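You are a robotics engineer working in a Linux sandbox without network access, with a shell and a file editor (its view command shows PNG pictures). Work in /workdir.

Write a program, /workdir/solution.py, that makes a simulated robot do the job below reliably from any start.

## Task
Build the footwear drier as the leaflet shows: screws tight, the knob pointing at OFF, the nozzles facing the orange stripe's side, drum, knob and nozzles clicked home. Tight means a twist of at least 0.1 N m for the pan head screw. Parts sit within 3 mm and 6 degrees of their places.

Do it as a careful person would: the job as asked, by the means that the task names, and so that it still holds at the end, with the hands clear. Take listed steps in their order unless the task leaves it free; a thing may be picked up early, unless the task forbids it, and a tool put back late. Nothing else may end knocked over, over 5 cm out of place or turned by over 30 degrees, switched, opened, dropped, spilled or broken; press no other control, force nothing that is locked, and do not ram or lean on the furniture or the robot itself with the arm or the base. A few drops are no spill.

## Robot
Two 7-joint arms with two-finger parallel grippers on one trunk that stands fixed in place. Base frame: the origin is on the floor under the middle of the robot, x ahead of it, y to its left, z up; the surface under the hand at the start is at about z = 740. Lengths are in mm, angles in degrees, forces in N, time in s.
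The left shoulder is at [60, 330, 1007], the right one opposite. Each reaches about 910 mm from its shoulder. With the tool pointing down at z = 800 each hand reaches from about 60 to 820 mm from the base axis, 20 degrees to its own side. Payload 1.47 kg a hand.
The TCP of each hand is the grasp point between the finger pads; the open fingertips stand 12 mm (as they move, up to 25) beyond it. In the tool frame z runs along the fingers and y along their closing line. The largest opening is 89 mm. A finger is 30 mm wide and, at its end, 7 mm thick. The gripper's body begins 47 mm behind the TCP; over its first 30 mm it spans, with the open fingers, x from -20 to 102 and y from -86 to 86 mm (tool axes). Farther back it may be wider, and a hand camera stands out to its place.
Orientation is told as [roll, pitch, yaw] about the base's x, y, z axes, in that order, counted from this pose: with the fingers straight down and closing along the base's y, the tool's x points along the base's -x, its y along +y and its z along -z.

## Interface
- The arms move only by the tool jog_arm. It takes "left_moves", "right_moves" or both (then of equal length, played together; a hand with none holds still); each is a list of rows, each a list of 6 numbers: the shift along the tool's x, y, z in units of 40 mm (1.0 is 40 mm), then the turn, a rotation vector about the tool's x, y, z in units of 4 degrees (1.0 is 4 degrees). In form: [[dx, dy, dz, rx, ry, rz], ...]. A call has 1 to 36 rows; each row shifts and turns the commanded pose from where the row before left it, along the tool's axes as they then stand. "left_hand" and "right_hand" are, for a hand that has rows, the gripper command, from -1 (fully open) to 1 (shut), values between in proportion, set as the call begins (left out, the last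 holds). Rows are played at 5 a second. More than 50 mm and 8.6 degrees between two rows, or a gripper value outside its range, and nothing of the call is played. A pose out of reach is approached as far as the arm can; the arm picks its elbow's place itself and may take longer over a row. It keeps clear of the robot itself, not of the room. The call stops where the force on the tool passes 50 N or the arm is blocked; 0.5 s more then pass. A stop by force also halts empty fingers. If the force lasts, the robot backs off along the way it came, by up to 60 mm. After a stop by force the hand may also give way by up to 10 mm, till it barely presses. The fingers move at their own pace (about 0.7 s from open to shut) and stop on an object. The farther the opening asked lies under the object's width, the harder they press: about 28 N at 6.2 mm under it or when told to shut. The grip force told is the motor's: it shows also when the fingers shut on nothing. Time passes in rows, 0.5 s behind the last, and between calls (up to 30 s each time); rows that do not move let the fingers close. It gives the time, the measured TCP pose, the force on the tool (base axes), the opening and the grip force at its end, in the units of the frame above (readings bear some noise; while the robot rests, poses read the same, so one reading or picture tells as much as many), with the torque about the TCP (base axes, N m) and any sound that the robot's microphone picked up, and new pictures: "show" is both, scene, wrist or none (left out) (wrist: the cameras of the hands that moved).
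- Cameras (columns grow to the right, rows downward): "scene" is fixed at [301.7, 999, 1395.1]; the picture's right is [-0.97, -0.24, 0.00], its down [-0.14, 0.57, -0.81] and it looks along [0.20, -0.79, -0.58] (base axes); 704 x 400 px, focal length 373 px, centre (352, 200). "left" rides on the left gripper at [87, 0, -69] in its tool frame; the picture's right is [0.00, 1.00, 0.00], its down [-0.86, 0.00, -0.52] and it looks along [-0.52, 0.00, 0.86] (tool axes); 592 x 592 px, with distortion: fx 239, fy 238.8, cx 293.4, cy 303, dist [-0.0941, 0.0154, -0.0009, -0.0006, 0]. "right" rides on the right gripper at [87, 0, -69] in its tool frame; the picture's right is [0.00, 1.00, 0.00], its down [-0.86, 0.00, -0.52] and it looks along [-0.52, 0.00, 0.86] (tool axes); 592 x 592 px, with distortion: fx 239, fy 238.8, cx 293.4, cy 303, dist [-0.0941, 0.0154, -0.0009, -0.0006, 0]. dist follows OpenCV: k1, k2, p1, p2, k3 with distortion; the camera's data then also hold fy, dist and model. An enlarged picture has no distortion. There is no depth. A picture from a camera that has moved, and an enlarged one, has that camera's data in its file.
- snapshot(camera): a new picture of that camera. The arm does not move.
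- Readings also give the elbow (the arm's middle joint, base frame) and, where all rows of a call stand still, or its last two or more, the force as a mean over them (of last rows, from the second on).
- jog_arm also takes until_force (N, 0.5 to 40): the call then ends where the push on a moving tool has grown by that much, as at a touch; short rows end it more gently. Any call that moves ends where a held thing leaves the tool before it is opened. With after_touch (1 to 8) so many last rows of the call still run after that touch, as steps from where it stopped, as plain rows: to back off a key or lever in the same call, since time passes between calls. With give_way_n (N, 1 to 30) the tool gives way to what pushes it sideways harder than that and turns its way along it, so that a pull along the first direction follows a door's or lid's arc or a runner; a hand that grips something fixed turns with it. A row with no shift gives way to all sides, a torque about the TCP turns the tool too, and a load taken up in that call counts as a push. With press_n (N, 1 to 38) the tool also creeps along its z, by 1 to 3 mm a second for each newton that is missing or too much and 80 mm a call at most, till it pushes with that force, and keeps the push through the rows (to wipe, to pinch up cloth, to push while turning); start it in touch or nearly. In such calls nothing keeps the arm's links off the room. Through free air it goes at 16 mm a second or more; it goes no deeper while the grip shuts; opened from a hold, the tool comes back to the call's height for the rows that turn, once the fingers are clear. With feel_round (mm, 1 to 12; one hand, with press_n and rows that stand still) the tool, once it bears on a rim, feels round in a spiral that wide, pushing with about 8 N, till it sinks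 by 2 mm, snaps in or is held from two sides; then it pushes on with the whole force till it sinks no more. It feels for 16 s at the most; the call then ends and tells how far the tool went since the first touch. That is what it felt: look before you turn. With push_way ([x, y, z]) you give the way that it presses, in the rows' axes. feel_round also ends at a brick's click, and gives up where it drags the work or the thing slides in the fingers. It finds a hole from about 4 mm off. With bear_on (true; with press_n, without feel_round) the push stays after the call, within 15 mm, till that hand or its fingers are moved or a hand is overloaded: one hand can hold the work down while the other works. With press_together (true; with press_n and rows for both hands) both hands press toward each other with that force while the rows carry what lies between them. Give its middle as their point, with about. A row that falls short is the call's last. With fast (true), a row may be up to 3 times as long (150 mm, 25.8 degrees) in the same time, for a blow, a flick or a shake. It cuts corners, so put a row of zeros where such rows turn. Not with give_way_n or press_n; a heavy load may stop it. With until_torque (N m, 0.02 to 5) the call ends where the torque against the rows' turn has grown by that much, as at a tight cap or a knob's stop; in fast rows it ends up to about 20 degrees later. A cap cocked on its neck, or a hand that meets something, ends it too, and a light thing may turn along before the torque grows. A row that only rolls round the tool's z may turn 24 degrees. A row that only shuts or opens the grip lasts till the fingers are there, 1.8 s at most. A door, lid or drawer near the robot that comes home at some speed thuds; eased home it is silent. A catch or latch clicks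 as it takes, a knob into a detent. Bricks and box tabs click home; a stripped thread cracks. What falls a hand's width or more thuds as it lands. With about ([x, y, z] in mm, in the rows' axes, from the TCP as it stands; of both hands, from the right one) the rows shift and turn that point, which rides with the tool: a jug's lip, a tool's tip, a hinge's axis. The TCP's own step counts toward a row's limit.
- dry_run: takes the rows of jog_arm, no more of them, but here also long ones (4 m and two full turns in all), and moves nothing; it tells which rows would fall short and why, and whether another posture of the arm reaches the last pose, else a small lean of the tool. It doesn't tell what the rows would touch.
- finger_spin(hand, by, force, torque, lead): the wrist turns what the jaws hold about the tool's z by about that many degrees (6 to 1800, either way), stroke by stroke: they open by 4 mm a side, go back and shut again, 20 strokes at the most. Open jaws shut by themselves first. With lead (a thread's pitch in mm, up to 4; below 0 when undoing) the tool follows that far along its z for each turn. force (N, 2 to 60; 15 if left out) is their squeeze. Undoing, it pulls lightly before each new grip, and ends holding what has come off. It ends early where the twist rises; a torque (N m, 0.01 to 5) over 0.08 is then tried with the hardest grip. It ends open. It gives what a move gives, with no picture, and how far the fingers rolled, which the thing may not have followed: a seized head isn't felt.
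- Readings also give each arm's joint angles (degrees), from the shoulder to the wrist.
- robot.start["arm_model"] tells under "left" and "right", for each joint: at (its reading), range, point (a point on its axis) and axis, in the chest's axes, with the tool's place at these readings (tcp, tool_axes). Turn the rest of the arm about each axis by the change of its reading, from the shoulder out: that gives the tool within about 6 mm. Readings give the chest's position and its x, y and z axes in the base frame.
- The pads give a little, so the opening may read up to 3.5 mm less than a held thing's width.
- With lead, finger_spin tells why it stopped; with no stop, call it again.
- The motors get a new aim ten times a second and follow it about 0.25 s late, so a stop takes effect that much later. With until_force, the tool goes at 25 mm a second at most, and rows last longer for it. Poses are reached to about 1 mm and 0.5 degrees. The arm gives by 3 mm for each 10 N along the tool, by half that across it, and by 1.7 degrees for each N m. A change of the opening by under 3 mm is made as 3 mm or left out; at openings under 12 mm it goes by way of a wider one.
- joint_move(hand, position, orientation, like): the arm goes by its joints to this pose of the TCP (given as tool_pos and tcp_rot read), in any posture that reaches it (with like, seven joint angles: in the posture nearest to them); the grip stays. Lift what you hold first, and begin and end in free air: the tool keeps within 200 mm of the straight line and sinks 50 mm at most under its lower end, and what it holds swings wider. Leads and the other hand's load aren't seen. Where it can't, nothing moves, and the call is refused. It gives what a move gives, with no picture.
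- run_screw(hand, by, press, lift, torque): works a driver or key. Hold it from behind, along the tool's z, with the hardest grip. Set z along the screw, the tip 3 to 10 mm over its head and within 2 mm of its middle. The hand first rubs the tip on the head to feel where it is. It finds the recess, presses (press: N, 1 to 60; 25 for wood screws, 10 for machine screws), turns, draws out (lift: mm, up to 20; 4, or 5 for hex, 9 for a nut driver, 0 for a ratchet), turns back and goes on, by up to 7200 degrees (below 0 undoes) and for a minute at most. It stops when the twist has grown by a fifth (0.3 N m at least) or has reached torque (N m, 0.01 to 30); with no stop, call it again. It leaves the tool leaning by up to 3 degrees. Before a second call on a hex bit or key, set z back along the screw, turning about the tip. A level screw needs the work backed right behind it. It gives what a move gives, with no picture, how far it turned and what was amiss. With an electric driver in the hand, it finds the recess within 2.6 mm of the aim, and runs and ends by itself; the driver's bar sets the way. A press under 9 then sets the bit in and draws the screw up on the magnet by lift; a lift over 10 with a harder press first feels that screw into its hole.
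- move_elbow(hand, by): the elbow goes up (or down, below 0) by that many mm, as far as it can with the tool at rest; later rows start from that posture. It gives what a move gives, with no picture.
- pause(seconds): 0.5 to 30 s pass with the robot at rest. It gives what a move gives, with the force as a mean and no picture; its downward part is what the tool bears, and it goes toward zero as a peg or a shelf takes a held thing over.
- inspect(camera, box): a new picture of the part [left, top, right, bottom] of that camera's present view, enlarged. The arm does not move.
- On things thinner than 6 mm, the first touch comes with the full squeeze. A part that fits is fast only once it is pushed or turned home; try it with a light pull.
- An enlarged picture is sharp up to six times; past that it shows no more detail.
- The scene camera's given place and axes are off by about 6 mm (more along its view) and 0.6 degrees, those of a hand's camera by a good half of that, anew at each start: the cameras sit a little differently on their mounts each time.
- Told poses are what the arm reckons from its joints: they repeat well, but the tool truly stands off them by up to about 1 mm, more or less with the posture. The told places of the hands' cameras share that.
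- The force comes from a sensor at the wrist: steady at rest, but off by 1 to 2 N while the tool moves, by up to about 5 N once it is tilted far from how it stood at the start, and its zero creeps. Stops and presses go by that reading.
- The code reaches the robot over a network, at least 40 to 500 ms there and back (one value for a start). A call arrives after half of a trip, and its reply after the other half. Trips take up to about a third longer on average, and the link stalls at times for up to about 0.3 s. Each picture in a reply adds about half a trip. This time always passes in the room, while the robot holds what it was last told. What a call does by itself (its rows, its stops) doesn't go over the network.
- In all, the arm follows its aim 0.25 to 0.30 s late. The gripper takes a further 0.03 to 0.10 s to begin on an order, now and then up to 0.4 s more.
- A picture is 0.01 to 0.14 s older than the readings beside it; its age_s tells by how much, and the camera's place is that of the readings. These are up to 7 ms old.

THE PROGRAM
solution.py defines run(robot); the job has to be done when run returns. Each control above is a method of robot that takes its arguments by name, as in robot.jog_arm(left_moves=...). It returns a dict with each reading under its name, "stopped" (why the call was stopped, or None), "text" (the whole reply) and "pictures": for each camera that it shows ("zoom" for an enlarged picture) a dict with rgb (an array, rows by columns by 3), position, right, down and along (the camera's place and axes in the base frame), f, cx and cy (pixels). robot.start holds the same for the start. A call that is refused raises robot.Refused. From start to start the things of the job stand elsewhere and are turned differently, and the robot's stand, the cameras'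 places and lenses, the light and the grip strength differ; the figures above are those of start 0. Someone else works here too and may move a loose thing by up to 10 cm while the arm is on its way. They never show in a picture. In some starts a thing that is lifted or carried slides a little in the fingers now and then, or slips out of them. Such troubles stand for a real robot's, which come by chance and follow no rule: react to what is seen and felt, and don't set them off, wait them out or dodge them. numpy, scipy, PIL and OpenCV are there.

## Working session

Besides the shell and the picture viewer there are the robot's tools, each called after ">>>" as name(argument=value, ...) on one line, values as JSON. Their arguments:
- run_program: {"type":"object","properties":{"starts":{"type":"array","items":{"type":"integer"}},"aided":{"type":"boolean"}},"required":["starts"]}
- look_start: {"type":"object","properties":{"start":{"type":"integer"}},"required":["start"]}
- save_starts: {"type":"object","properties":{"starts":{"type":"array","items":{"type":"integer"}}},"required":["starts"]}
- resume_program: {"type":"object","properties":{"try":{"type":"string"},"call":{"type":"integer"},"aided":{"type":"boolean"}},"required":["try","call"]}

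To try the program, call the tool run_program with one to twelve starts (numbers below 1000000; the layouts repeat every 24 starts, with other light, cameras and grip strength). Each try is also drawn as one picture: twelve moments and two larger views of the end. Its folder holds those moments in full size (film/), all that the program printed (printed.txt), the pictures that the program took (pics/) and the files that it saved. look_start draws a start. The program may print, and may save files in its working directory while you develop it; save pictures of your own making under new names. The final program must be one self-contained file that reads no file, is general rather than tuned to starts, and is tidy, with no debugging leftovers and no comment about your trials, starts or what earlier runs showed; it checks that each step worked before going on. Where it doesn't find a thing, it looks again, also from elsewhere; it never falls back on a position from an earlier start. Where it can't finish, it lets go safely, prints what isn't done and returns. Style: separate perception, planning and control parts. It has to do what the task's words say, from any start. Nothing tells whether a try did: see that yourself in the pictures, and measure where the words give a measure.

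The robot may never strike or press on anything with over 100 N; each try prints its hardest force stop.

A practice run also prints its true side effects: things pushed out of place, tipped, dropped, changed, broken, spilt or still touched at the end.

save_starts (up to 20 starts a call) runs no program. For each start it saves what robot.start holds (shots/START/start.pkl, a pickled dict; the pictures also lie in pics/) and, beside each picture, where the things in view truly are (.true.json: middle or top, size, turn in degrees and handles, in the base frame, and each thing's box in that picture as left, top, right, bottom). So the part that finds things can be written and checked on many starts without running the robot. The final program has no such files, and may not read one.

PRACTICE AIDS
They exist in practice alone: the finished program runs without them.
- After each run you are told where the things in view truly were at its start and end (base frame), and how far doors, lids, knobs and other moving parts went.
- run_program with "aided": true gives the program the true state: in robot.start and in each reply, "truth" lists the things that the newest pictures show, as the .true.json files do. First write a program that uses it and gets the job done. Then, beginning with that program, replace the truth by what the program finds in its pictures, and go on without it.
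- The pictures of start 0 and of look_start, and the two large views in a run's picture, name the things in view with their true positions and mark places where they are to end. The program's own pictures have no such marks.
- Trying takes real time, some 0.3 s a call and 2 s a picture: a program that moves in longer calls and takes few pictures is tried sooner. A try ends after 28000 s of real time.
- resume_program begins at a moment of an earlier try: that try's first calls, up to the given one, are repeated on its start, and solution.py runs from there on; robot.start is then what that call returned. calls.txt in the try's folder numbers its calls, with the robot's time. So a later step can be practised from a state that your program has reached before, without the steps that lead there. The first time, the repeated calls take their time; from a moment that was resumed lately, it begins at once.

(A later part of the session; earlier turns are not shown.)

```bash
cd /workdir; cat dev/src/35_search.py
```

```text
# Each colour's hues, as the logarithms of red to green and of blue to green, counted from the table's own.
HUES = {"table": [(0, 0), (-0.06, 0.05)], "grey": [(0.09, -0.06), (0.15, -0.15)],
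        "blue": [(-0.2, 0.2), (-0.35, 0.33)], "purple": [(0.22, 0.22), (0.38, 0.42)],
        "red": [(0.5, -0.12), (0.9, -0.15)], "green": [(-0.08, -0.26), (-0.3, -0.42)],
        "yellow": [(0.19, -0.6), (0.27, -1.0), (0.33, -1.6)], "wood": [(0.33, -0.42), (0.42, -0.55)],
        "orange": [(0.58, -0.72), (0.66, -0.95), (0.9, -1.4)]}
COLOURS = [*HUES, "dark", "pale", "shade", "beyond"]


def is_one_of(labels, colours):
    wanted = sum(1 << COLOURS.index(colour) for colour in set(colours))
    return (np.uint16(wanted) >> labels) & 1 > 0


def hues_of(view):
    """For each pixel its hue and the logarithm of its brightness."""
    logs = np.log(cv2.GaussianBlur(view.rgb.astype(np.float32), (0, 0), 0.7) + 8)
    return logs[..., ::2] - logs[..., 1:2], logs.mean(2)


def table_hue(views):
    """The commonest hue on the middle of the table."""
    points = box(np.arange(450, 780, 8), np.arange(-300, 700, 8), (TABLE,))
    hues = np.vstack([view.sample(hues_of(view)[0], points[view.sees(points)]) for view in views])
    centre = np.median(hues, axis=0)
    return np.median(hues[norm(hues - centre, axis=1) < 0.06], axis=0)


def label_colours(view, table):
    """Gives each pixel a colour. Greys are graded by their brightness against the table's."""
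    hues, light = hues_of(view)
    owners = np.array([index for index, group in enumerate(HUES.values()) for _ in group], np.uint8)
    known = np.vstack(list(HUES.values())) + table
    labels = owners[(hues @ (2 * known.T) - (known ** 2).sum(1)).argmax(2)]
    bare = is_one_of(labels, ["table"])
    light = light - (np.percentile(light[bare], 60) if bare.mean() > 0.05 else np.log(150))
    level = np.clip(100 * light + 170, 0, 255).astype(np.uint8)
    speck = bare & (cv2.absdiff(level, cv2.medianBlur(level, 2 * int(view.focal[0] / 32) + 1)) > 11)
    labels[speck] = COLOURS.index("grey")
    grey, bare = is_one_of(labels, ["grey"]), bare & ~speck
    labels[grey & (light > 0.1)] = COLOURS.index("pale")
    labels[bare & (light < -0.35)] = COLOURS.index("shade")
    labels[(grey & (light < -0.4)) | (bare & (light < -0.9))] = COLOURS.index("dark")
    view.labels = labels


def covered(view, *clouds):
    """The pixels within the outlines of clouds of points."""
    mask = np.zeros(view.rgb.shape[:2], np.uint8)
    for points in clouds:
        points = points[view.depth(points) > 0.3 * norm(points - view.eye, axis=1)]
        if len(points) > 2:
            cv2.fillConvexPoly(mask, cv2.convexHull(np.rint(view.project(points)).astype(np.int32)), 1)
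    return mask


def silhouette(body, view):
    return covered(view, *(carry(body.pose, solid.frame_points) for solid in body.shape.solids))


def grown(mask, pixels):
    return cv2.dilate(mask, np.ones((2 * pixels + 1,) * 2, np.uint8)) > 0


def blurred(field, pixels):
    real, imaginary = (cv2.GaussianBlur(part, (0, 0), pixels) for part in (field.real, field.imag))
    return (real + 1j * imaginary).astype(np.complex64)


def explained(view, things):
    """The pixels that the hands, the known things and their shadows, or the room beyond the table account for."""
    mask = is_one_of(view.labels, ["beyond"])
    for screen in view.screens:
        mask |= grown(silhouette(screen, view), 2)
    for thing in things:
        shown = silhouette(thing, view)
        left, top, width, height = cv2.boundingRect(shown)
        part = np.s_[max(top - 9, 0):top + height + 9, max(left - 9, 0):left + width + 9]
        shown, labels = shown[part], view.labels[part]
        mask[part] |= grown(shown, 2) & is_one_of(labels, thing.kind.colours + thing.kind.also)
        mask[part] |= grown(shown, 2) & grown(1 - shown, 2) & is_one_of(labels, ("grey", "pale", "wood"))
        mask[part] |= grown(shown, 5) & grown(1 - shown, 2) & is_one_of(labels, ["dark"])
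        mask[part] |= grown(shown, 8) & is_one_of(labels, ["shade"])
    return mask


class Search:
    """Looks for one kind of thing among the known ones, by how well its skin falls on pixels of its colours."""

    def __init__(self, kind, views, known, riders=()):
        self.kind, self.views, self.known, self.riders = kind, views, known, riders       # riders: in the thing's frame
        self.mapped = [view for view in views if view.labels is not None]
        self.free = [self._free(view) for view in self.mapped]
        self.skin = self._worth(kind.colours)
        self.marks = kind.marks and self._worth(kind.marks[1].split())

    def _free(self, view):
        """How far each pixel is free to show the thing. What has the drier's colours may still lie on the drier."""
        drier = [thing for thing in self.known if thing.kind in (CASE, PLATE)]
        others = [thing for thing in self.known if thing not in drier]
        return np.where(explained(view, drier), np.float32(0.35), np.float32(1)) * ~explained(view, others)

    def _worth(self, colours):
        """For each view, what each pixel says for the thing (real part), and that it was seen (imaginary part)."""
        maps = [np.where(is_one_of(view.labels, colours), 1.0, np.where(is_one_of(view.labels, ["table"]), -1, -0.3))
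                for view in self.mapped]
        return [(cv2.GaussianBlur(worth * mask, (0, 0), 0.8) + 1j * (0.5 + 0.5 * mask)).astype(np.complex64)
                for worth, mask in zip(maps, self.free)]

    def _mean(self, maps, points):
        total, points = np.zeros(len(points), complex), points.astype(np.float32)
        middles = points[:, :8].mean(1)
        for view, worth in zip(self.mapped, maps):
            near = np.flatnonzero(view.frames(middles, -60))
            total[near] += view.sample(worth, points[near]).mean(1)
        return total.real / (total.imag + 0.2)

    def score(self, poses, detail):
        """From -1 (bare table) to 1 for each pose, judged by so many points. Its colours must end round about."""
        if len(poses) > 3000:
            return np.concatenate([self.score(half, detail) for half in np.array_split(poses, 2)])
        skin = self.kind.shape.skin[:detail]
        score = self._mean(self.skin, carry_all(poses, skin))
        if self.marks:
            score = 0.6 * score + 0.4 * self._mean(self.marks, carry_all(poses, self.kind.marks[0]))
        if self.kind is EASEL:
            return score
        spokes = skin[::3] - self.kind.heart
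        around = self._mean(self.skin, carry_all(poses, self.kind.heart + 1.4 * spokes + 8 * unit(spokes)))
        return score - np.clip(around - 0.2, 0, 0.3 if self.kind in PIPES else 1)

    def _likely(self, hearts, most):
        """The places that show its colours best, within a ring that does not. A screw must be a speck on its own."""
        worth = self._mean(self.skin, hearts[:, None])
        hearts, worth = hearts[worth > 0.1], worth[worth > 0.1]
        ring = np.transpose([self._mean(self.skin, hearts[:, None] + spoke)
                             for spoke in lathe((1.5 * self.kind.shape.radius, 0), sides=16)])
        contrast = worth - np.maximum(ring.max(1) if self.kind is SCREW else ring.mean(1), -0.3)
        best = np.argsort(-contrast)[:most]
        return hearts[best[(contrast[best] > 0.15) | (self.kind is not SCREW)]]

    def _resting(self, spots):
        """Poses at rest on the table, or on a deck of a known thing, at the spots that show its colours."""
        floors = [spots]
        for thing in self.known:
            for deck in thing.kind.decks:
                raised = spots + (thing.pose[2, 3] + deck - TABLE) * Z
                floors.append(raised[thing.depth_of(raised - 3 * Z) > -3])
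                floors[0] = floors[0][thing.depth_of(floors[0] + 3 * Z) < 2.5]
        floors, rests = np.vstack(floors), self.kind.rests
        heights = np.round(carry_all(rests, self.kind.heart[None])[:, 0, 2])
        most = 30000 // len(rests)
        return np.vstack([shifted(rests[heights == height], self._likely(floors + height * Z, most) - height * Z)
                          for height in np.unique(heights)])

    def _climb(self, poses, step):
        """Shifts and turns each pose on its floor, uphill in ever smaller steps."""
        ways = np.eye(6)[[0, 1, 5]]
        for size in (0.7, 0.7, 0.5, 0.5, 0.35, 0.35, 0.25, 0.15):
            twists = np.vstack([np.zeros(6), ways, -ways]) * size * (step, step, 0, 0, 0, 10)
            trials = np.array([varied(pose, carry(pose, self.kind.heart), twists) for pose in poses])
            scores = self.score(trials.reshape(-1, 4, 4), 200).reshape(len(poses), -1)
            poses = trials[np.arange(len(poses)), scores.argmax(1)]
        return poses, scores.max(1)

    def _distinct(self, poses, scores, most):
        """The best poses that differ from each other in place or in turn."""
        kept, width = [], 0.4 * self.kind.shape.radius
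        for _ in range(most):
            if len(poses):
                kept.append(poses[scores.argmax()])
                hearts = carry_all(np.r_[kept[-1:], poses], self.kind.heart[None])[:, 0]
                alike = np.einsum("sij,nij->ns", (kept[-1] @ self.kind.spins)[:, :3, :3], poses[:, :3, :3]).max(1)
                apart = norm((hearts[1:] - hearts[0]) / (width, width, 6), axis=1)
                other = (apart > 1) | (alike < 2.85)
                poses, scores = poses[other], (scores - 0.04 * (apart < 3))[other]
        return np.array(kept)

    def _fits_in(self, pose):
        """Whether the thing would neither stick in something there nor, if it is a screw, hang in the air."""
        skin = carry(pose, self.kind.shape.skin[:300])
        depths = np.max([TABLE - skin[:, 2]] + [thing.depth_of(skin) for thing in self.known], axis=0)
        return (skin[:, 2].min() > TABLE - 4 and np.mean(depths[skin[:, 2] > skin[:, 2].mean()] > 2) < 0.1
                and (self.kind is not SCREW or depths.max() > -4))

    def refine(self, pose, slip):
        """Fits the edges, starting from a pose that may be off by slip (mm). Returns a pose and its merit (0 to 1)."""
        spin = np.degrees(slip / self.kind.shape.radius)
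        level = self.kind.is_at_rest(pose, 0.5)
        leeway = (slip, slip, 0.3, 0.01, 0.01, spin) if level else (slip, slip, slip, spin, spin, spin)
        riders = [Body(rider.shape, pose @ rider.pose) for rider in self.riders]
        pose, support = fit(Body(self.kind.shape, pose), self.views, leeway, self.known, riders=riders)
        return pose, support if riders else self._merit(pose, support)

    def _merit(self, pose, support):
        """Weighs colours and edges. Where a part is hidden, or looks like what is behind it, edges of its own must tell."""
        colour, skin = self.score(pose[None], 200)[0], carry(pose, self.kind.shape.skin[:60])
        if self.kind.decks or self.kind is EASEL:
            return 0.35 * colour + 0.65 * support
        seen = np.array([view.sees(skin, self.known) for view in self.mapped])
        alike = np.array([is_one_of(view.sample(view.labels, skin), self.kind.colours) & (view.sample(free, skin) < 1)
                          for view, free in zip(self.mapped, self.free)])
        blending, support = (alike | ~seen).all(0).mean(), support * min(1, seen.any(0).mean() / 0.7)
        if blending > 0.2:
            support += blending * (1.2 * (support - 0.48) - 1.5 * max(0, 0.22 - self._own_edges(pose[None], 2)[0]))
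        return 0.35 * colour + 0.65 * support

    def fields(self):
        return [EdgeField(view, self.known) for view in self.mapped]

    def _own_edges(self, poses, level, detail=60):
        """How well the edges that no known thing accounts for fit each of these poses, which are turned much alike."""
        scores = []
        for field in self.fields:
            if field.view.frames(carry(poses[0], self.kind.heart), -40) or len(poses) > 1:
                points, ways = self.kind.shape.outline(carry(inv(poses[0]), field.view.eye))
                some = np.linspace(0, len(points) - 1, detail).astype(int)
                scores.append(field.score(poses, points[some], ways[some], level))
        return np.mean(scores or [np.zeros(len(poses))], axis=0)

    def _spots(self, region, step):
        spots = box(np.arange(250, 940 + self.kind.shape.radius, step), np.arange(-600, 1000, step), (TABLE,))
        return spots[region(spots)]

    def guesses(self, region):
        """Poses within the region that its colours speak for, and how far (mm) they may be off."""
        step = max(2.5, self.kind.shape.radius / 6)
        poses = self._resting(self._spots(region, step))
        if not len(poses):
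            return [], 0
        poses, scores = self._climb(self._distinct(poses, self.score(poses, 50), 20), step)
        possible = region(carry_all(poses, self.kind.heart[None])[:, 0]) & [self._fits_in(pose) for pose in poses]
        slack, most = (0.4, 14) if self.kind is SCREW else (0.2, 6)
        keep = possible & (scores > scores.max(where=possible, initial=0) - slack)
        return self._distinct(poses[keep], scores[keep], most), max(1.5, step / 4)

    def best(self, region):
        """The likeliest pose within the region (a test of points on the table) and its merit."""
        poses, slip = self.guesses(region)
        results = [self.refine(pose, slip) for pose in poses]
        return max(results + [(np.eye(4), 0.0)], key=lambda result: result[1] - 0.04 * (result[0][2, 2] < 0.9))


class EdgeField:
    """The edges in a view that no known thing accounts for, as complex numbers with twice their normals' angles."""

    BLURS = (5.0, 3.0, 1.5)

    def __init__(self, view, known=()):
        self.view = view
        image = cv2.GaussianBlur(view.rgb.astype(np.float32), (0, 0), 0.8)
        squares = ((cv2.Sobel(image, -1, 1, 0) + 1j * cv2.Sobel(image, -1, 0, 1)) ** 2).sum(2)
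        drawn = np.zeros(squares.shape, np.uint8)
        for body in known:
            points = carry(body.pose, body.shape.outline(carry(inv(body.pose), view.eye))[0])
            columns, rows = np.rint(view.project(points[view.sees(points, known)])).astype(int).T
            drawn[rows, columns] = 1
        field = squares / (np.abs(squares) + 40 ** 2) * ~(explained(view, ()) | grown(drawn, 2))
        self.levels = [blurred(field * np.hypot(blur, 1.2) / 1.6, blur) for blur in self.BLURS]

    def score(self, poses, points, ways, level):
        """From -1 to 1: how well each pose lays the points, whose edges run the given ways, on edges."""
        if len(poses) > 2000:
            return np.concatenate([self.score(half, points, ways, level) for half in np.array_split(poses, 2)])
        points, ends = (carry_all(np.float32(poses), np.float32(cloud)) for cloud in (points, points + ways))
        return -self.view.sample_along(self.levels[level], points, ends).real.mean(1)


def ascend(rate, pose, pivot, spread, trials):
    """Improves a pose by random changes of ever smaller size. Poses are rated at a level of blur."""
    for level, size in ((0, 1), (0, 0.7), (0, 0.5), (1, 0.4), (1, 0.3), (1, 0.2), (2, 0.15), (2, 0.1)):
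        poses = varied(pose, carry(pose, pivot), GUESSES[:trials] * spread * size)
        scores = rate(poses, level)
        pose = poses[scores.argmax()]
    return pose, scores.max()


@functools.cache
def orientations(kind):
    """Poses with the heart at the origin that cover all the ways in which a thing may be turned."""
    round_ = len(kind.spins) >= len(ROUND)
    step = np.clip(np.degrees(8 / kind.shape.radius), 7, 18) if round_ else 18
    heights = np.arange(1 - 1e-3, 0 if kind in PIPES else -1, -np.radians(step) ** 2 / (2 * np.pi))
    axes = [np.sqrt(1 - z * z) * bearing(137.508 * index) + z * Z for index, z in enumerate(heights)]
    spins = [0] if round_ else np.arange(0, 360 / len(kind.spins) - 1, 45 if kind is KNOB else 22.5)
    return np.array([swing(Z, axis) @ turn(Z, spin) @ shift(*-kind.heart) for axis in axes for spin in spins])


class FallenSearch(Search):
    """Looks for a thing that may lean on the known ones in any way, by its colours and by its edges."""

    BUDGET = 600_000                            # poses that are tried

    def __init__(self, kind, views, known):
        super().__init__(kind, views, known)
        self.ground = Relief([thing for thing in known if thing.kind is not NOZZLE or thing.base is None])
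        shape = kind.shape
        self.core = np.float32(shape.centre + (shape.skin - shape.centre) * (1 - 6 / np.ptp(shape.corners, axis=0)))

    def _hovering(self, poses, detail):
        """How far each pose stands above what is under it."""
        return self.ground.room(carry_all(np.float32(poses), self.core[:detail]), Relief.CLOSE)[0] - 2.4

    def _rate(self, poses, level):
        astray = np.clip(0.03 * (np.abs(self._hovering(poses, 200)) - 2.5), 0, 0.25)
        return self.score(poses, 60) + self._own_edges(poses, level) - astray

    def guesses(self, region):
        turns, radius = orientations(self.kind), self.kind.shape.radius
        step = np.clip(radius / 6, 3, 6)
        spots = self._spots(region, step)
        spots[:, 2] -= self.ground.room(spots[:, None], Relief.CLOSE)[0]
        worth = np.max([self._mean(self.skin, (spots + share * radius * Z)[:, None])
                        for share in (0.15, 0.4, 0.7, 1)], axis=0)
        spots = spots[np.argsort(-worth)[:min(self.BUDGET // len(turns), (worth > 0.1).sum())]]
        if not len(spots):
            return [], 0
        poses, scores = [], []
        for turned in turns:
            trials = moved(turned, spots)
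            trials[:, 2, 3] -= self._hovering(trials, 50)
            rates = self.score(trials, 20) + self._own_edges(trials, 0, 20)
            best = np.argsort(-rates)[:12]
            poses.append(trials[best])
            scores.append(rates[best])
        spread = np.repeat((step, np.clip(np.degrees(step / radius), 5, 14)), 3)
        climbed = [ascend(self._rate, pose, self.kind.heart, spread, 80)
                   for pose in self._distinct(np.vstack(poses), np.concatenate(scores), 30)]
        climbed = [(pose, score) for pose, score in climbed if self._fits_in(pose) and self._is_borne(pose, 7)]
        return self._distinct(*map(np.array, zip(*climbed)), 8) if climbed else [], 1.5

    def _is_borne(self, pose, slack):
        """Whether the thing's heart lies between the points at which it touches, and one of these is on a known thing."""
        skin = carry(pose, self.kind.shape.skin[:600])
        leaning = np.max([np.full(len(skin), -np.inf)] + [thing.depth_of(skin) for thing in self.known], axis=0) > -slack
        touching = skin[leaning | (skin[:, 2] < TABLE + slack)] - carry(pose, self.kind.heart)
        reach = (touching @ lathe((1, 0), sides=16).T).max(0, initial=-np.inf)
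        return reach.min() > -slack and (leaning.any() or self.kind.is_at_rest(pose, 2 * slack))

    def refine(self, pose, slip):
        """As a rule a thing rests level on a floor; where it does not, it must be borne and its merit counts for less."""
        pose, merit = super().refine(pose, slip)
        level = self.kind.levelled(pose)
        floors = [TABLE] + [thing.pose[2, 3] + deck for thing in self.known for deck in thing.kind.decks]
        drop = min(carry(level, self.kind.shape.corners)[:, 2].min() - np.array(floors), key=abs)
        results = [(pose, (merit - 0.06) * self._is_borne(pose, 5))]
        if gap(pose, level)[1] < 20 and abs(drop) < 6:
            results.append(super().refine(shift(z=-drop) @ level, 2.0))
        return max(results, key=lambda result: result[1])


def ripples(view, fine, coarse):
    """An enlarged view's brightness, with only the detail between two sizes (in pixels) left."""
    light = np.sqrt(view.rgb.astype(np.float32).mean(2) + 10)
    return cv2.GaussianBlur(light, (0, 0), fine) - cv2.GaussianBlur(light, (0, 0), coarse)


def fine_detail(view, known):
    """1 where an enlarged view is busy with detail, -1 where it is smooth, and 0 where it shows what is known."""
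    ripple = np.abs(ripples(view, *np.multiply((0.12, 0.3), max(view.scale, 6.5))))
    drawn = np.zeros(ripple.shape, np.uint8)
    for body in known:
        points, ways = body.shape.outline(carry(inv(body.pose), view.eye))
        seen, half = view.sees(carry(body.pose, points), known), ways * body.shape.spacing / 2
        strokes = view.project(carry(body.pose, np.stack([points - half, points + half], 1)[seen]))
        cv2.polylines(drawn, np.rint(strokes).astype(np.int32), False, 1, round(2 * view.scale))
    upright = [thing for thing in known if not thing.kind.decks and view.sees(thing.skin()[:40], known).any()]
    for body in (*view.screens, *upright):
        drawn |= grown(silhouette(body, view), round(view.scale))
    busy = (ripple > max(0.08, 5 * np.median(ripple))) & ~drawn
    for step, size in ((cv2.MORPH_CLOSE, 3.5), (cv2.MORPH_OPEN, 2.5)):
        disc = cv2.getStructuringElement(cv2.MORPH_ELLIPSE, (round(size * view.scale) | 1,) * 2)
        busy = cv2.morphologyEx(busy, step, disc)
    return np.where(busy, 1, np.float32(drawn) - 1)


def stripes(view):
    """The fine stripes in an enlarged view, as complex numbers with twice their normals' angles."""
    ripple = ripples(view, 0.6, 0.35 * view.scale)
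    squares = (cv2.Sobel(ripple, -1, 1, 0) + 1j * cv2.Sobel(ripple, -1, 0, 1)) ** 2
    return blurred(squares / (np.abs(squares) + 0.15), 0.6 * view.scale)


class ScrewSearch(Search):
    """Looks for a screw in enlarged views, in which it shows as a patch of fine detail with a striped shank."""

    SHANK = box((0,), (0,), np.arange(2, 15, 2))
    PARTS = [solid.skin(2.5) for solid in SCREW.shape.solids]
    LEANS = np.array([turn(Z, yaw) @ turn(Y, tilt) @ shift(z=tilt / 10 - 7.5)
                      for tilt in (13, 25, 40, 55, 68) for yaw in range(0, 360, 20)])

    def __init__(self, views, known):
        super().__init__(SCREW, [view for view in views if view.subject is not None], known)
        self.mapped, self.details = self.views, [fine_detail(view, known) for view in self.views]
        self.skin = [blurred(detail + 0.5j * (1 + np.abs(detail)), 0.7 * view.scale)
                     for view, detail in zip(self.views, self.details)]
        self.stripes = [stripes(view) for view in self.views]
        self.holes = [(carry(thing.pose, np.array(mouth)), depths) for thing in known for mouth, depths in thing.kind.holes]

    def score(self, poses, detail):
        starts, ends = (carry_all(poses, self.SHANK + step * Z) for step in (0, 1))
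        thread = [view.sample_along(field, starts, ends).real.mean(1) for view, field in zip(self.views, self.stripes)]
        return self._mean(self.skin, carry_all(poses, SCREW.shape.skin[:detail])) + 0.5 * np.mean(thread, axis=0)

    def _likely(self, hearts, most):
        worth = self._mean(self.skin, hearts[:, None])
        ring = self._mean(self.skin, hearts[:, None] + lathe((14, 0), sides=12))
        best = np.argsort(ring - worth)[:most]
        return hearts[best[worth[best] > 0]]

    def _on_floors(self, region):
        spots = self._spots(region, 1.5)
        poses = self._resting(spots[self.views[-1].frames(spots, -300)])
        if len(poses):
            poses, scores = self._climb(self._distinct(poses, self.score(poses, 60), 24), 2)
            possible = [self._fits_in(pose) for pose in poses]
            poses = self._distinct(poses[possible], scores[possible], 10)
        return [*poses, *(about(carry(pose, SCREW.shape.centre), turn(Z, 180)) @ pose for pose in poses[:4])]

    def _in_holes(self):
        for mouth, depths in self.holes:
            for poses in (moved(np.eye(4), mouth - np.outer(depths, Z)), moved(self.LEANS, mouth)):
                scores = self.score(poses, 60)
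                yield from poses[np.argsort(-scores)[:min(10, (scores > 0.3).sum())]]

    def guesses(self, region):
        return [*self._on_floors(region), *self._in_holes()], 1.5

    def refine(self, pose, slip):
        """In a hole a screw can only lean or sink. Elsewhere it seldom stands on its tip or on its head."""
        for mouth, _ in self.holes:
            local = carry(inv(pose), mouth)
            if norm(local[:2]) < 1.5 and 0 < local[2] < 18:
                upright = pose[2, 2] > 0.995
                leeway = (0.6, 0.6, 1) + (1 if upright else 7,) * 3
                pose, support = fit(Body(SCREW.shape, pose), self.views, leeway, self.known, pivot=mouth)
                return pose, self._merit(pose, support, local[2]) + 0.04 * upright
        pose, merit = super().refine(pose, slip)
        return pose, merit - 0.1 * (abs(pose[2, 2]) > 0.9)

    def _merit(self, pose, support, sunk=0):
        """Its edges must be in view, its patch must end round about it, and its shank must be striped."""
        parts, verdicts = [carry(pose, part[part[:, 2] >= min(sunk, 16)]) for part in self.PARTS], []
        for view, detail, field in zip(self.views, self.details, self.stripes):
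            seen = [view.sees(part, self.known) for part in parts]
            shown = covered(view, *(part[some] for part, some in zip(parts, seen)))
            if shown.any():
                ring = grown(shown, round(3.5 * view.scale)) & ~grown(shown, round(view.scale))
                across = np.cross(pose[:3, 2], np.cross(unit(view.eye - pose[:3, 3]), pose[:3, 2]))
                crest = carry(pose, self.SHANK) + 2.9 * unit(across)
                thread = view.sample_along(field, crest, crest + pose[:3, 2]).real - 0.4 * norm(across)
                thread *= norm(across) * view.sees(crest, [*self.known, Body(SCREW.shape, pose)])
                patch = detail[shown > 0].mean() - 1 - np.mean(detail[ring] > 0)
                verdicts.append((np.concatenate(seen).mean(), patch, thread.mean()))
        if not verdicts:
            return 0.0
        in_view, patch, thread = np.transpose(verdicts)
        return support * min(1, in_view.max() / 0.7) + 0.2 * patch.mean() + 0.25 * thread.mean()


def chase(shape, views, former, tilting):
    """Likely poses of a large thing that has been pushed by up to 12 cm, and perhaps tilted, from its upper rims."""
    rims = np.random.default_rng(0).permutation(shape.edges[shape.creases & (np.abs(shape.edges[:, 5]) < 0.1)])
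    rims = rims[~Body(shape, np.eye(4)).hides(1e4 * Z, rims[:, :3])]
    fields = [EdgeField(view) for view in views]

    def rate(poses, level, detail=200):
        return sum(field.score(poses, rims[:detail, :3], rims[:detail, 3:6], level) for field in fields)

    steps = box(np.arange(-120, 121, 8), np.arange(-120, 121, 8), (0, 14)[:1 + tilting])
    turned = np.array([about(carry(former, shape.centre), turn(Z, yaw)) @ former for yaw in range(-48, 49, 4)])
    poses = shifted(turned, steps[norm(steps[:, :2], axis=1) < 125])
    scores = rate(poses, 0, 100)
    for _ in range(8):
        pose = poses[scores.argmax()]
        scores[np.abs((poses - pose)[:, :2] / (0.12, 0.12, 1, 14)).max((1, 2)) < 1] = -np.inf
        yield ascend(rate, pose, shape.centre, (8, 8, 9 * tilting, 6 * tilting, 6 * tilting, 4), 300)[0]


def table_outline(views):
    """The corners of the table top, seen from above."""
    xs, ys = np.arange(150, 1400, 6), np.arange(-800, 1300, 6)
    points = box(xs, ys, (TABLE,))
    bare = sum(view.sample(is_one_of(view.labels, ["table", "shade"]), points) for view in views) > 0
    bare = cv2.morphologyEx(bare.reshape(len(xs), -1).astype(np.uint8), cv2.MORPH_OPEN, np.ones((9, 9), np.uint8))
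    _, parts, sizes, _ = cv2.connectedComponentsWithStats(bare)
    large = 1 + np.flatnonzero(sizes[1:, 4] > 0.1 * sizes[1:, 4].max())
    return cv2.boxPoints(cv2.minAreaRect(points[np.isin(parts.ravel(), large), :2].astype(np.float32)))
```

```bash
cd /workdir; cat dev/src/40_world.py; cat dev/src/20_models.py
```

```text
def upright(pose):
    """The pose set level on the table."""
    return shift(*pose[:2, 3], TABLE) @ turn(Z, heading(pose[:3, 0]))


def away_from(places):
    """The region that leaves out these places."""
    return lambda points: np.all([norm((points - place)[:, :2], axis=1) > 15 for place in places], axis=0)


def askew(kind, home, like):
    """Poses in which a part may be lodged in its seat, tilted and standing high. One with a front keeps its heading."""
    home = home @ turn(Z, twist_of(inv(home) @ like)[5] * (kind in (KNOB, NOZZLE)))
    for way, tilt in itertools.product(range(0, 360, 90 if len(kind.spins) < len(ROUND) else 45), (1, 2)):
        tilted = turn(bearing(way), tilt * min(8, 300 / kind.shape.radius))
        yield home @ shift(z=-carry(tilted, kind.shape.corners)[:, 2].min()) @ tilted


def dots_on_top(pod, views, others):
    """The scent pod's pose, turned end for end if a close view shows its ring of six dots at the other end."""
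    verdicts = []
    for view, (height, side) in itertools.product(views, ((POD.height, 1), (0, -1))):
        rings = carry(pod.pose, lathe(*((radius, height) for radius in (7.5, 8.3, 9)), sides=48))
        sharpness = view.focal[0] / norm(view.eye - pod.heart) * side * unit(view.eye - rings[0]) @ pod.pose[:3, 2]
        if sharpness > 1.2 and view.sees(rings, others).mean() > 0.9:
            light = np.log(view.sample(view.rgb, rings).mean(1) + 8).reshape(3, -1)
            dotted = np.abs(np.fft.rfft(light)[:, 6]).max() / 48
            verdicts.append((sharpness, side * ((dotted > 0.12) * 1 - (dotted < 0.06))))
    return pod.pose @ about(POD.shape.centre, turn(X, 180 * (max(verdicts, default=(0, 0))[1] < 0)))


class World:
    """What is known of the table top and of the things on it."""

    SURE, LEAST = 0.62, 0.48                    # merits: beyond doubt from afar, and the least to be believed close by
    FAINT = 0.38                                # with less support than this, a base is no longer in its place

    def __init__(self):
        self.things = [Thing(kind) for kind in INVENTORY]
        self.seats, self.edges = [], None

    def all_of(self, kind):
        return [thing for thing in self.things if thing.kind is kind]

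    def one(self, kind):
        return self.all_of(kind)[0]

    def besides(self, *left_out):
        """The things that have been found, without the given ones and what rides on these."""
        return [thing for thing in self.things
                if thing.found and not any(thing.rides_on(other) for other in left_out)]

    def loose(self):
        """The parts that the robot may pick up."""
        return [thing for thing in self.besides()
                if thing.base is None and thing.kind.pinches and thing.kind not in (CASE, DRIVER)]

    def movable(self):
        """The things that stand free on the table, and are large enough to be missed from afar."""
        return [thing for thing in self.besides() if thing.base is None and thing.kind not in (CASE, EASEL, RACK, SCREW)]

    def strays(self):
        """The loose parts that lie in or on the case."""
        back = inv(self.one(CASE).pose)
        return [thing for thing in self.loose() if (np.abs(carry(back, thing.skin())[:, :2]) < (108, 83)).all(1).any()]

    def missing(self):
        """The things that the job needs and whose places are not known."""
        return [thing for thing in self.things if not thing.found and thing.kind not in (EASEL, RACK)]

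    def safe_floor(self):
        """The height that no missing thing can top, if it stands on the table."""
        return TABLE + max((thing.kind.height for thing in self.missing()), default=0)

    def is_covered(self, thing):
        top = carry(thing.pose, thing.kind.height * Z)
        return any(other.hides(top + 400 * Z, top[None] - Z, 0)[0] for other in self.besides() if other is not thing)

    def lose(self, thing):
        """Notes that a thing has fallen, and is to be sought under where it was."""
        for rider in self.things:
            if rider.base is thing:
                self.lose(rider)
        thing.ride_on(None)
        thing.found = False
        thing.pose = shift(z=-Relief(self.besides(thing)).room(thing.skin()[None], Relief.CLOSE)[0][0]) @ thing.pose

    def inset(self, points):
        """How far points lie within the edge of the table."""
        return -(points[..., :2] @ self.edges[:, :2].T + self.edges[:, 2]).max(-1)

    def over_table(self, points):
        return self.inset(points) > 0

    def outline_table(self, views):
        self.edges = ConvexHull(table_outline(views)).equations

    def blank_room(self, view):
        """Marks what the view shows beyond the table."""
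        points = box(np.arange(250, 1300, 10), np.arange(-700, 1150, 10), (TABLE,))
        view.labels[covered(view, points[self.over_table(points)]) == 0] = COLOURS.index("beyond")

    def open_ground(self, points):
        """Which points lie over the table and not behind the leaflet."""
        open_ = self.inset(points) > 5
        if self.one(EASEL).found:
            local = carry(inv(self.one(EASEL).pose), points)
            open_ &= (local[:, 0] < 0) | (np.abs(local[:, 1]) > 215)
        return open_

    def search(self, thing, views, region=lambda points: True):
        return Search(thing.kind, views, self.besides(thing)).best(lambda points: self.open_ground(points) & region(points))

    def discover(self, views, kinds):
        """Takes in the missing things of these kinds that the views show beyond doubt. Screws are too small for that."""
        for thing in self.things:
            if not thing.found and thing.kind in kinds and thing.kind is not SCREW:
                if thing.kind is DRIVER and self.one(JIG).found:
                    thing.pose, merit = Search(DRIVER, views, self.besides()).refine(self.one(JIG).pose @ HOLSTERED, 2.0)
                    thing.found = merit > self.LEAST
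                if not thing.found:
                    pose, merit = self.search(thing, views)
                    if merit > (self.SURE if thing.kind.pinches else self.LEAST):
                        thing.pose, thing.found = pose, True

    def locate(self, thing, views):
        """Fits a loose thing anew in close views, and searches round about if it is not where it was thought to be."""
        if thing.kind is CASE and self.one(PLATE).base is thing:
            return self._locate_closed(thing, self.one(PLATE), views)
        pose, merit = self._sought(thing, views, self.besides(thing))
        confirmed = thing.found and thing.kind is not SCREW and max(gap(pose, thing.pose)) < 3
        thing.found = merit > (self.FAINT if confirmed else self.LEAST)
        if thing.found:
            self._settle(thing, pose, views)
        return merit

    def _settle(self, thing, pose, views):
        thing.pose = pose
        if thing.kind is POD:
            thing.pose = dots_on_top(thing, views, self.besides(thing))

    def _sought(self, thing, views, known):
        """The best pose for a thing and its merit. The searches grow wider for as long as that merit leaves doubt."""
        kind, former = thing.kind, thing.pose
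        if kind is SCREW:
            return self._sought_screw(thing, views, known)
        riders = [Body(other.shape, inv(former) @ other.pose) for other in self.besides()
                  if other is not thing and other.rides_on(thing)]
        search = Search(kind, views, known, riders)

        def within(radius):
            return lambda points: (norm((points - thing.heart)[:, :2], axis=1) < radius) & self.over_table(points)

        def best_of(poses):
            return max((search.refine(guess, 2.0) for guess in poses), key=lambda result: result[1], default=(former, 0))

        homes = [seat.home @ shift(z=seat.loose) for seat in self.seats if seat.kind is kind and seat.is_open]
        seated = (home @ turn(Z, yaw) for home in homes for yaw in range(0, 360 if len(kind.spins) == 1 else 1, 15))

        def lodged():
            near = [home for home in homes if norm(carry(home, kind.heart) - carry(pose, kind.heart)) < 25]
            return best_of(guess for home in near for guess in askew(kind, kind.turned_like(home, pose), pose))

        searches = [(1 if kind.shape.radius < 25 else 0.7, lambda: search.best(within(15))),
                    (0.66, lambda: best_of(seated)), (0.62, lambda: search.best(within(150))), (0.75, lodged)]
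        if kind in (CASE, PLATE, JIG):
            searches.insert(0, (0.6, lambda: best_of(chase(kind.shape, search.mapped, former, kind is PLATE))))
        if kind not in (CASE, JIG):
            searches.append((0.62, lambda: FallenSearch(kind, views, known).best(within(150))))
        pose, merit = search.refine(former, 2.0)
        for enough, wider in searches:
            if merit < enough:
                other, better = wider()
                other = kind.turned_like(other, former)
                if better > merit + (0.02 if gap(other, pose)[0] < 15 and gap(other, pose)[1] < 30 else 0.06):
                    pose, merit = other, better
        return pose, merit

    def _sought_screw(self, screw, views, known):
        search = ScrewSearch(views, known)
        if not search.views:
            return screw.pose, 0.0
        pose, merit = search.refine(screw.pose, 1.5) if screw.found else (screw.pose, 0.0)
        other, better = search.best(self.over_table)
        return (other, better) if better > merit + 0.03 else (pose, merit)

    def screw_places(self, screw, view, around):
        """The places near a point that are worth an enlarged view: specks of a screw's colours, and flat tops."""
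        def near(points):
            return (norm((points - around)[:, :2], axis=1) < 130) & self.over_table(points) & view.frames(points, 10)

        known = self.besides(screw)
        places = [carry(pose, SCREW.heart) for pose in Search(SCREW, [view], known).guesses(near)[0][:10]]
        for thing in known:
            if thing.kind.holes:
                on_top = np.isin(thing.shape.skin[:, 2].round(1), thing.kind.decks)
                points = carry(thing.pose, thing.shape.skin[on_top][:200])
                places += list(points[near(points) & view.sees(points, known)])
        return places

    def screw_haunts(self):
        """Spots on the things on which a screw is hard to see from afar."""
        spots = ((JIG, (-20, 0, 20)), (PLATE, (-55, 0, 10)), (PLATE, (55, 0, 10)))
        return [carry(self.one(kind).pose, np.array(spot)) for kind, spot in spots if self.one(kind).found]

    def _locate_closed(self, case, plate, views):
        """Finds the plate, and then whether the case has gone along with it or has stayed behind."""
        pose, merit = self._sought(plate, views, self.besides(case))
        if merit > self.LEAST:
            under = pose @ inv(plate.local)
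            others = [*self.besides(case), Body(PLATE.shape, pose)]
            followed, stayed = (fit(Body(CASE.shape, upright(guess)), views, (2, 2, 0.5, 0.02, 0.02, 1), others)
                                for guess in (under, case.pose))
            if gap(followed[0], under)[0] < 6 and gap(followed[0], under)[1] < 3 and followed[1] > stayed[1] - 0.1:
                case.pose = followed[0]
            else:
                case.pose, plate.base, plate.pose = stayed[0], None, pose
        return merit

    def refit(self, thing, views):
        """Fits a thing anew, and first all that it stands on. Returns False if one of them is not in its place."""
        riders = [other for other in self.besides() if other.base is thing and other.kind not in LEANING]
        others = [other for other in self.besides() if other is not thing and other not in riders]
        if thing.base is None:
            thing.pose = upright(thing.pose)
            close, far = (fit(thing, views, (slip, slip, 0.5, 0.02, 0.02, slip / 2), others, riders=riders, fewest=150)
                          for slip in (0.8, 2))
            pose, support = far if far[1] > close[1] + 0.05 else close
        elif self.refit(thing.base, views):
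            lean = 1.0 if thing.kind is DRIVER else 0.3 if thing.kind in PIPES else 0.02
            spin = 1.0 if len(thing.kind.spins) == 1 else 0.02
            pose, support = fit(thing, views, (0.4, 0.4, 0.3, lean, lean, spin), others, pivot=thing.pose[:3, 3],
                                riders=riders, fewest=40)
        else:
            return False
        if support > self.FAINT:
            thing.pose = pose
        return not 0 < support <= self.FAINT

    def refit_held(self, thing, views):
        """Fits a thing in the hand, where it may have slid down or swung. Returns whether it was seen."""
        hand, others = thing.base, self.besides(thing)
        line, skin = hand.pose[:3, 1], carry(thing.local, thing.shape.skin)
        pinched = skin[np.argsort(np.maximum(np.abs(skin[:, 0]) - 15, np.abs(skin[:, 2] - 6) - 19).clip(0)
                                  - 0.1 * np.abs(skin[:, 1]))[:10]]
        pivot = carry(hand.pose, pinched.mean(0) * (1, 0, 1))
        fewest = max(12, sum(len(probe.points) for probe in probe_all(thing, (), thing.pose, views, others, 2)) // 2)

        def fitted(motion, way, leeway):
            side = unit(np.cross(line, way))
            body = Body(thing.shape, motion @ thing.pose)
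            return fit(body, views, leeway, others, np.c_[side, line, np.cross(side, line)], pivot, fewest=fewest)

        pose, support = fitted(np.eye(4), thing.heart - views[0].eye, (1, 0.4, 0.2, 1, 1, 1))
        step = min(10, np.degrees(8 / thing.shape.radius))
        swings = [shift(z=-slide) @ about(pivot, turn(line, angle))
                  for slide in np.arange(0, max(11, thing.kind.height / 6), 10) for angle in np.arange(-70, 71, step)]
        for enough, motions, leeway in ((1, [np.eye(4)], (1.5, 0.4, 5, 1, 6, 1)),
                                        (0.58, swings, (2.5, 0.4, 4, 1, step / 2, 1))):
            if support < enough:
                other, better = max((fitted(motion, -Z, leeway) for motion in motions), key=lambda result: result[1])
                if better > support + (0.13 if thing.kind is SCREW and enough < 1 else 0.06):
                    pose, support = other, better
        if support > self.LEAST:
            self._settle(thing, pose, views)
        return support > self.LEAST

    def measure(self, thing, views, doubting=False):
        """Fits a part in its seat, and returns whether it was seen. If doubting, it tries where else it may be lodged."""
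        if not self.refit(thing.base, views):
            return False
        spin, others = 3.0 if len(thing.kind.spins) == 1 else 0.02, self.besides(thing)
        pose, support = fit(thing, views, (0.5, 0.5, 2.5, 1.5, 1.5, spin), others, pivot=thing.pose[:3, 3])
        doubting &= support < 0.72 and not thing.fast
        if doubting and thing.kind is SCREW:
            other, better = self._sought_screw(thing, views, others)
            pose, support = (other, better) if better else (pose, support)
        elif doubting:
            other, better = max((fit(Body(thing.shape, guess), views, (1.5, 1.5, 2, 3, 3, spin), others)
                                 for guess in askew(thing.kind, thing.pose, thing.pose)), key=lambda result: result[1])
            if better > support + 0.08:
                pose, support = other, better
        if support > self.LEAST:
            self._settle(thing, pose, views)
        return support > self.LEAST

    def notice_gone(self, view):
        """Gives up the things in whose places the view shows the bare table."""
        for thing in self.movable():
            skin = thing.skin()[:60]
            if view.frames(skin, 40).all() and norm(thing.heart - view.eye) < 450:
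                thing.found = is_one_of(view.sample(view.labels, skin), ["table"]).mean() < 0.6

    def review(self, views):
        """Gives up the things that views of the whole table do not show in their places."""
        for thing in self.movable():
            pose, merit = Search(thing.kind, views, self.besides(thing)).refine(thing.pose, 2.0)
            thing.found = merit > self.LEAST and gap(pose, thing.pose)[0] < 6
# ---- The shapes. Each has its origin under its middle; the drier's front (the orange stripe) is toward -y. ----

TABLE = 740.0                                   # height of the table top
FLOOR, LEDGE = 8.0, 52.0                        # heights of the case's floor and of the posts that bear the plate
SOCKETS = [(x, y) for y in (50, -50) for x in (-70, 70)]
SCREW_HOLES = [(-96, 0), (96, 0)]
JIG_HOLES = [(-28.5, -30), (-28.5, 10)]
HOLSTER = (28, 33)                              # the hole in the jig's post, in which the screwdriver stands
HOLSTERED = shift(*HOLSTER, 11.5)


def box(xs, ys, zs):
    return np.array(list(itertools.product(xs, ys, zs)), float)


def tube(outer, inner, low, high, at=(0, 0)):
    return Solid(lathe((outer, low), (outer, high), at=at), lathe((inner, low - 1), (inner, high + 1), at=at))


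def block(length, width, low, high, at=(0, 0), bevel=0.0):
    top = [(length - 2 * bevel, width - 2 * bevel, high)] if bevel else []
    return Solid(slab((length, width, low), (length, width, high - bevel), *top, at=at))


def peg(radius, low, high, at=(0, 0), bevel=0.0):
    top = [(radius - bevel, high)] if bevel else []
    return Solid(lathe((radius, low), (radius, high - bevel), *top, at=at))


def case_shape():
    pockets = [(23.2, 51.2, 22, (-58, 0)), (23.2, 51.2, 22, (58, 0)), (41.2, 41.2, 17, (0, -48)),
               (71.2, 9.2, 22.5, (0, 60))]
    solids = [Solid(slab((220, 170, 0), (220, 170, 59)), slab((212, 162, FLOOR), (212, 162, 60))),
              tube(22, 18.6, FLOOR, 15.5, (0, 12))]
    lines = [slab((214.5, 164.5, 59)), lathe((19.8, 15.5), at=(0, 12))]
    for length, width, top, at in pockets:
        solids.append(Solid(slab((length + 6, width + 6, FLOOR), (length + 6, width + 6, top), at=at),
                            slab((length, width, 0), (length, width, 60), at=at)))
        lines.append(slab((length + 2.4, width + 2.4, top), at=at))
    for at in SCREW_HOLES:
        solids.append(tube(7.5, 3.2, FLOOR, LEDGE, at))
        lines.append(lathe((3.2, LEDGE), at=at))
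    solids += [block(9, 9, FLOOR, LEDGE, (x, y)) for x in (-101.5, 101.5) for y in (-76.5, 76.5)]
    return Shape(solids, lines)


def plate_shape():
    solids = [block(211, 161, 0, 6), tube(19, 15.6, 6, 14.7, (0, 45))]
    lines = [lathe((16.8, 14.7), at=(0, 45)), lathe((5, 6), at=(0, -48)), lathe((3, 6), at=(0, -25))]
    for at in SOCKETS:
        solids.append(tube(18.5, 13.4, 6, 30, at))
        lines.append(lathe((14.8, 30), at=at))
    return Shape(solids, lines + [lathe((3.5, 6), at=at) for at in SCREW_HOLES])


def pipe_shape(length):
    wall = Solid(lathe((12, 0), (13, 1), (13, length - 1), (12, length)), lathe((10, -1), (10, length + 1)))
    return Shape([wall], [lathe((10, 0)), lathe((10, length))])


SPOUT = shift(z=28) @ turn(X, 79)


def nozzle_shape():
    shoulder = [(10.4 + 6.1 * np.cos(a), 38.6 + 6.1 * np.sin(a)) for a in np.radians([0, 20, 40, 60, 75])]
    cap = Solid(lathe((16.5, 0), *shoulder, (7.4, 45.8), (1, 46.2)), lathe((13.4, -1), (13.4, 14)))
    spout = Solid(carry(SPOUT, lathe((12.5, 0), (13.4, 34.5))), carry(SPOUT, lathe((11, 24), (11, 36))))
    return Shape([cap, spout], [lathe((16.5, 13.8)), lathe((13.9, 0)), carry(SPOUT, lathe((11, 34.5)))], 1.5)


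def drum_shape():
    cup = Solid(lathe((26, 0), (26, 17)), lathe((21, 2.7), (21, 18)))
    return Shape([cup, peg(7, 2.7, 17)], [lathe((21, 17))], 1.5)


def heater_shape():
    fins = Solid(slab((22, 37, 0), (22, 37, 39)), sharp=False)
    return Shape([fins] + [block(22, 6.5, 0, 40, (0, y)) for y in (-21.75, 21.75)], spacing=1.5)


def knob_shape():
    """Its pointer points along y."""
    return Shape([peg(15.9, 0, 12), peg(15, 12, 16.7, bevel=1.3)], [slab((3.5, 13, 17), at=(0, 7))], 1.0)


def screw_shape():
    return Shape([Solid(lathe((2.2, 0), (2.8, 0.7), (2.8, 16))), peg(5.5, 16, 20, bevel=1)], spacing=0.7)


def jig_shape():
    post = Solid(slab((34, 33.5, 11.5), (34, 33.5, 84.5), at=HOLSTER), lathe((4, 11.5), (4, 86), at=HOLSTER))
    holes = [lathe((3.5, 19.7), at=at) for at in JIG_HOLES]
    return Shape([block(95, 110, 0, 11.5), block(38, 80, 11.5, 19.7, (-28.5, -10)), post], holes)


def driver_shape():
    """The screwdriver stands on its tip. Its handle is not quite round."""
    return Shape([Solid(lathe((0.8, 0), (3, 4), (3, 102))),
                  Solid(lathe((6, 102), (11.5, 105), (13.5, 110), (13, 126))),
                  Solid(lathe((13, 126), (15.5, 140), (16.8, 155), (16.8, 188.5))),
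                  Solid(lathe((16.8, 188.5), (16.6, 196), (14.5, 201), (9, 204), (3, 205)), sharp=False)], tolerance=0.8)


def easel_shape():
    board = np.array([(x + back, y, z) for x, z in ((0, 0), (152, 272)) for y in (-212, 212) for back in (0, 4)])
    return Shape([Solid(board)], spacing=5.0)


def both_sides(*parts):
    return [Solid(corners * (1, side, 1)) for corners in parts for side in (1, -1)]


def finger_outline(opening):
    """The edges of the wide open fingers that the hand's camera sees best, in the tool's frame."""
    edges = [((-15.1, 0, 7), (-15.1, 0, -25)), ((-12, 0, 9.7), (13, 0, 9.7)), ((-12, 0, -27.4), (11, 0, -27.4)),
             ((15.15, 2.6, 8.85), (15.15, 6.2, 8.85)), ((15.15, 7.1, 8), (15.15, 7.1, 1)),
             ((7.95, 13.45, -6), (7.95, 13.45, -22)), ((-10, 1.85, -27.8), (10, 1.85, -27.8))]
    return Shape([], [(np.array(edge) + (0, opening / 2, 0)) * (1, side, 1) for edge in edges for side in (1, -1)], 1.0)


@functools.cache
def hand_shape(opening):
    """The room that the gripper takes, in the tool's frame: finger ends, their links, and the body."""
    half, tip = opening / 2, fingertip(opening)
    knee = np.interp(opening, (0, 89), (59, 87)), np.interp(opening, (0, 89), (-42, -70))
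    link = (half + 3, tip - 45), (half + 18, tip - 39), (half + 34, tip - 58), knee, (knee[0], -90), (15, -75)
    fingers = both_sides(box((-15.6, 15.6), (half, half + 7), (tip - 40, tip)),
                         box((-8.5, 8.5), (half + 7, half + 14.5), (tip - 40, tip - 7)),
                         box((-15, 15), (half + 1, half + 18), (tip - 51, tip - 38)),
                         np.array([(x, y, z) for x in (-10, 10) for y, z in link]))
    body = np.vstack([box((-22, 22), (-52, 52), (-47,)), box((-38, 38), (-52, 52), (-85, -160))])
    return Shape(fingers + [Solid(body)], spacing=10)


def fingertip(opening):
    """How far the fingertips stand beyond the TCP."""
    return np.sqrt(55 ** 2 - (opening / 2 - 8.9) ** 2) - 30


class Relief:
    """The height of whatever stands on the table, as maps with ever wider margins."""

    CELL, CORNER, SIZE = 2.0, np.float32([100, -800]), (600, 1000)
    MARGINS = [(0, 0), (2, 0.6), (4, 3), (10, 8), (26, 20), (60, 50), (130, 110)]       # sideways and upward
    CLOSE, NARROW, WIDE, FOREARM, SAGGING = 1, 3, 4, 5, 6

    def __init__(self, bodies, floor=TABLE):
        top = np.full(self.SIZE, floor, np.float32)
        for body in bodies:
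            skin = body.skin().astype(np.float32)
            np.maximum.at(top.ravel(), self._cells(skin), skin[:, 2])
        maps, rounds = [], 0
        for sideways, upward in self.MARGINS:
            for rounds in range(rounds + 1, int(sideways / self.CELL) + 1):
                top = cv2.dilate(top, cv2.getStructuringElement(cv2.MORPH_RECT if rounds % 2 else cv2.MORPH_CROSS, (3, 3)))
            maps.append(top + upward)
        self.maps = np.array(maps)

    def _cells(self, points):
        rows, columns = (np.clip(((points[..., axis] - self.CORNER[axis]) / self.CELL).astype(np.int32), 0, size - 1)
                         for axis, size in enumerate(self.SIZE))
        return rows * self.SIZE[1] + columns

    def room(self, points, *margins):
        """How far each cloud of points stands above the relief, for each of the given margins."""
        cells = self._cells(points)
        return [(points[..., 2] - self.maps.ravel()[cells + margin * self.maps[0].size]).min(-1) for margin in margins]
```

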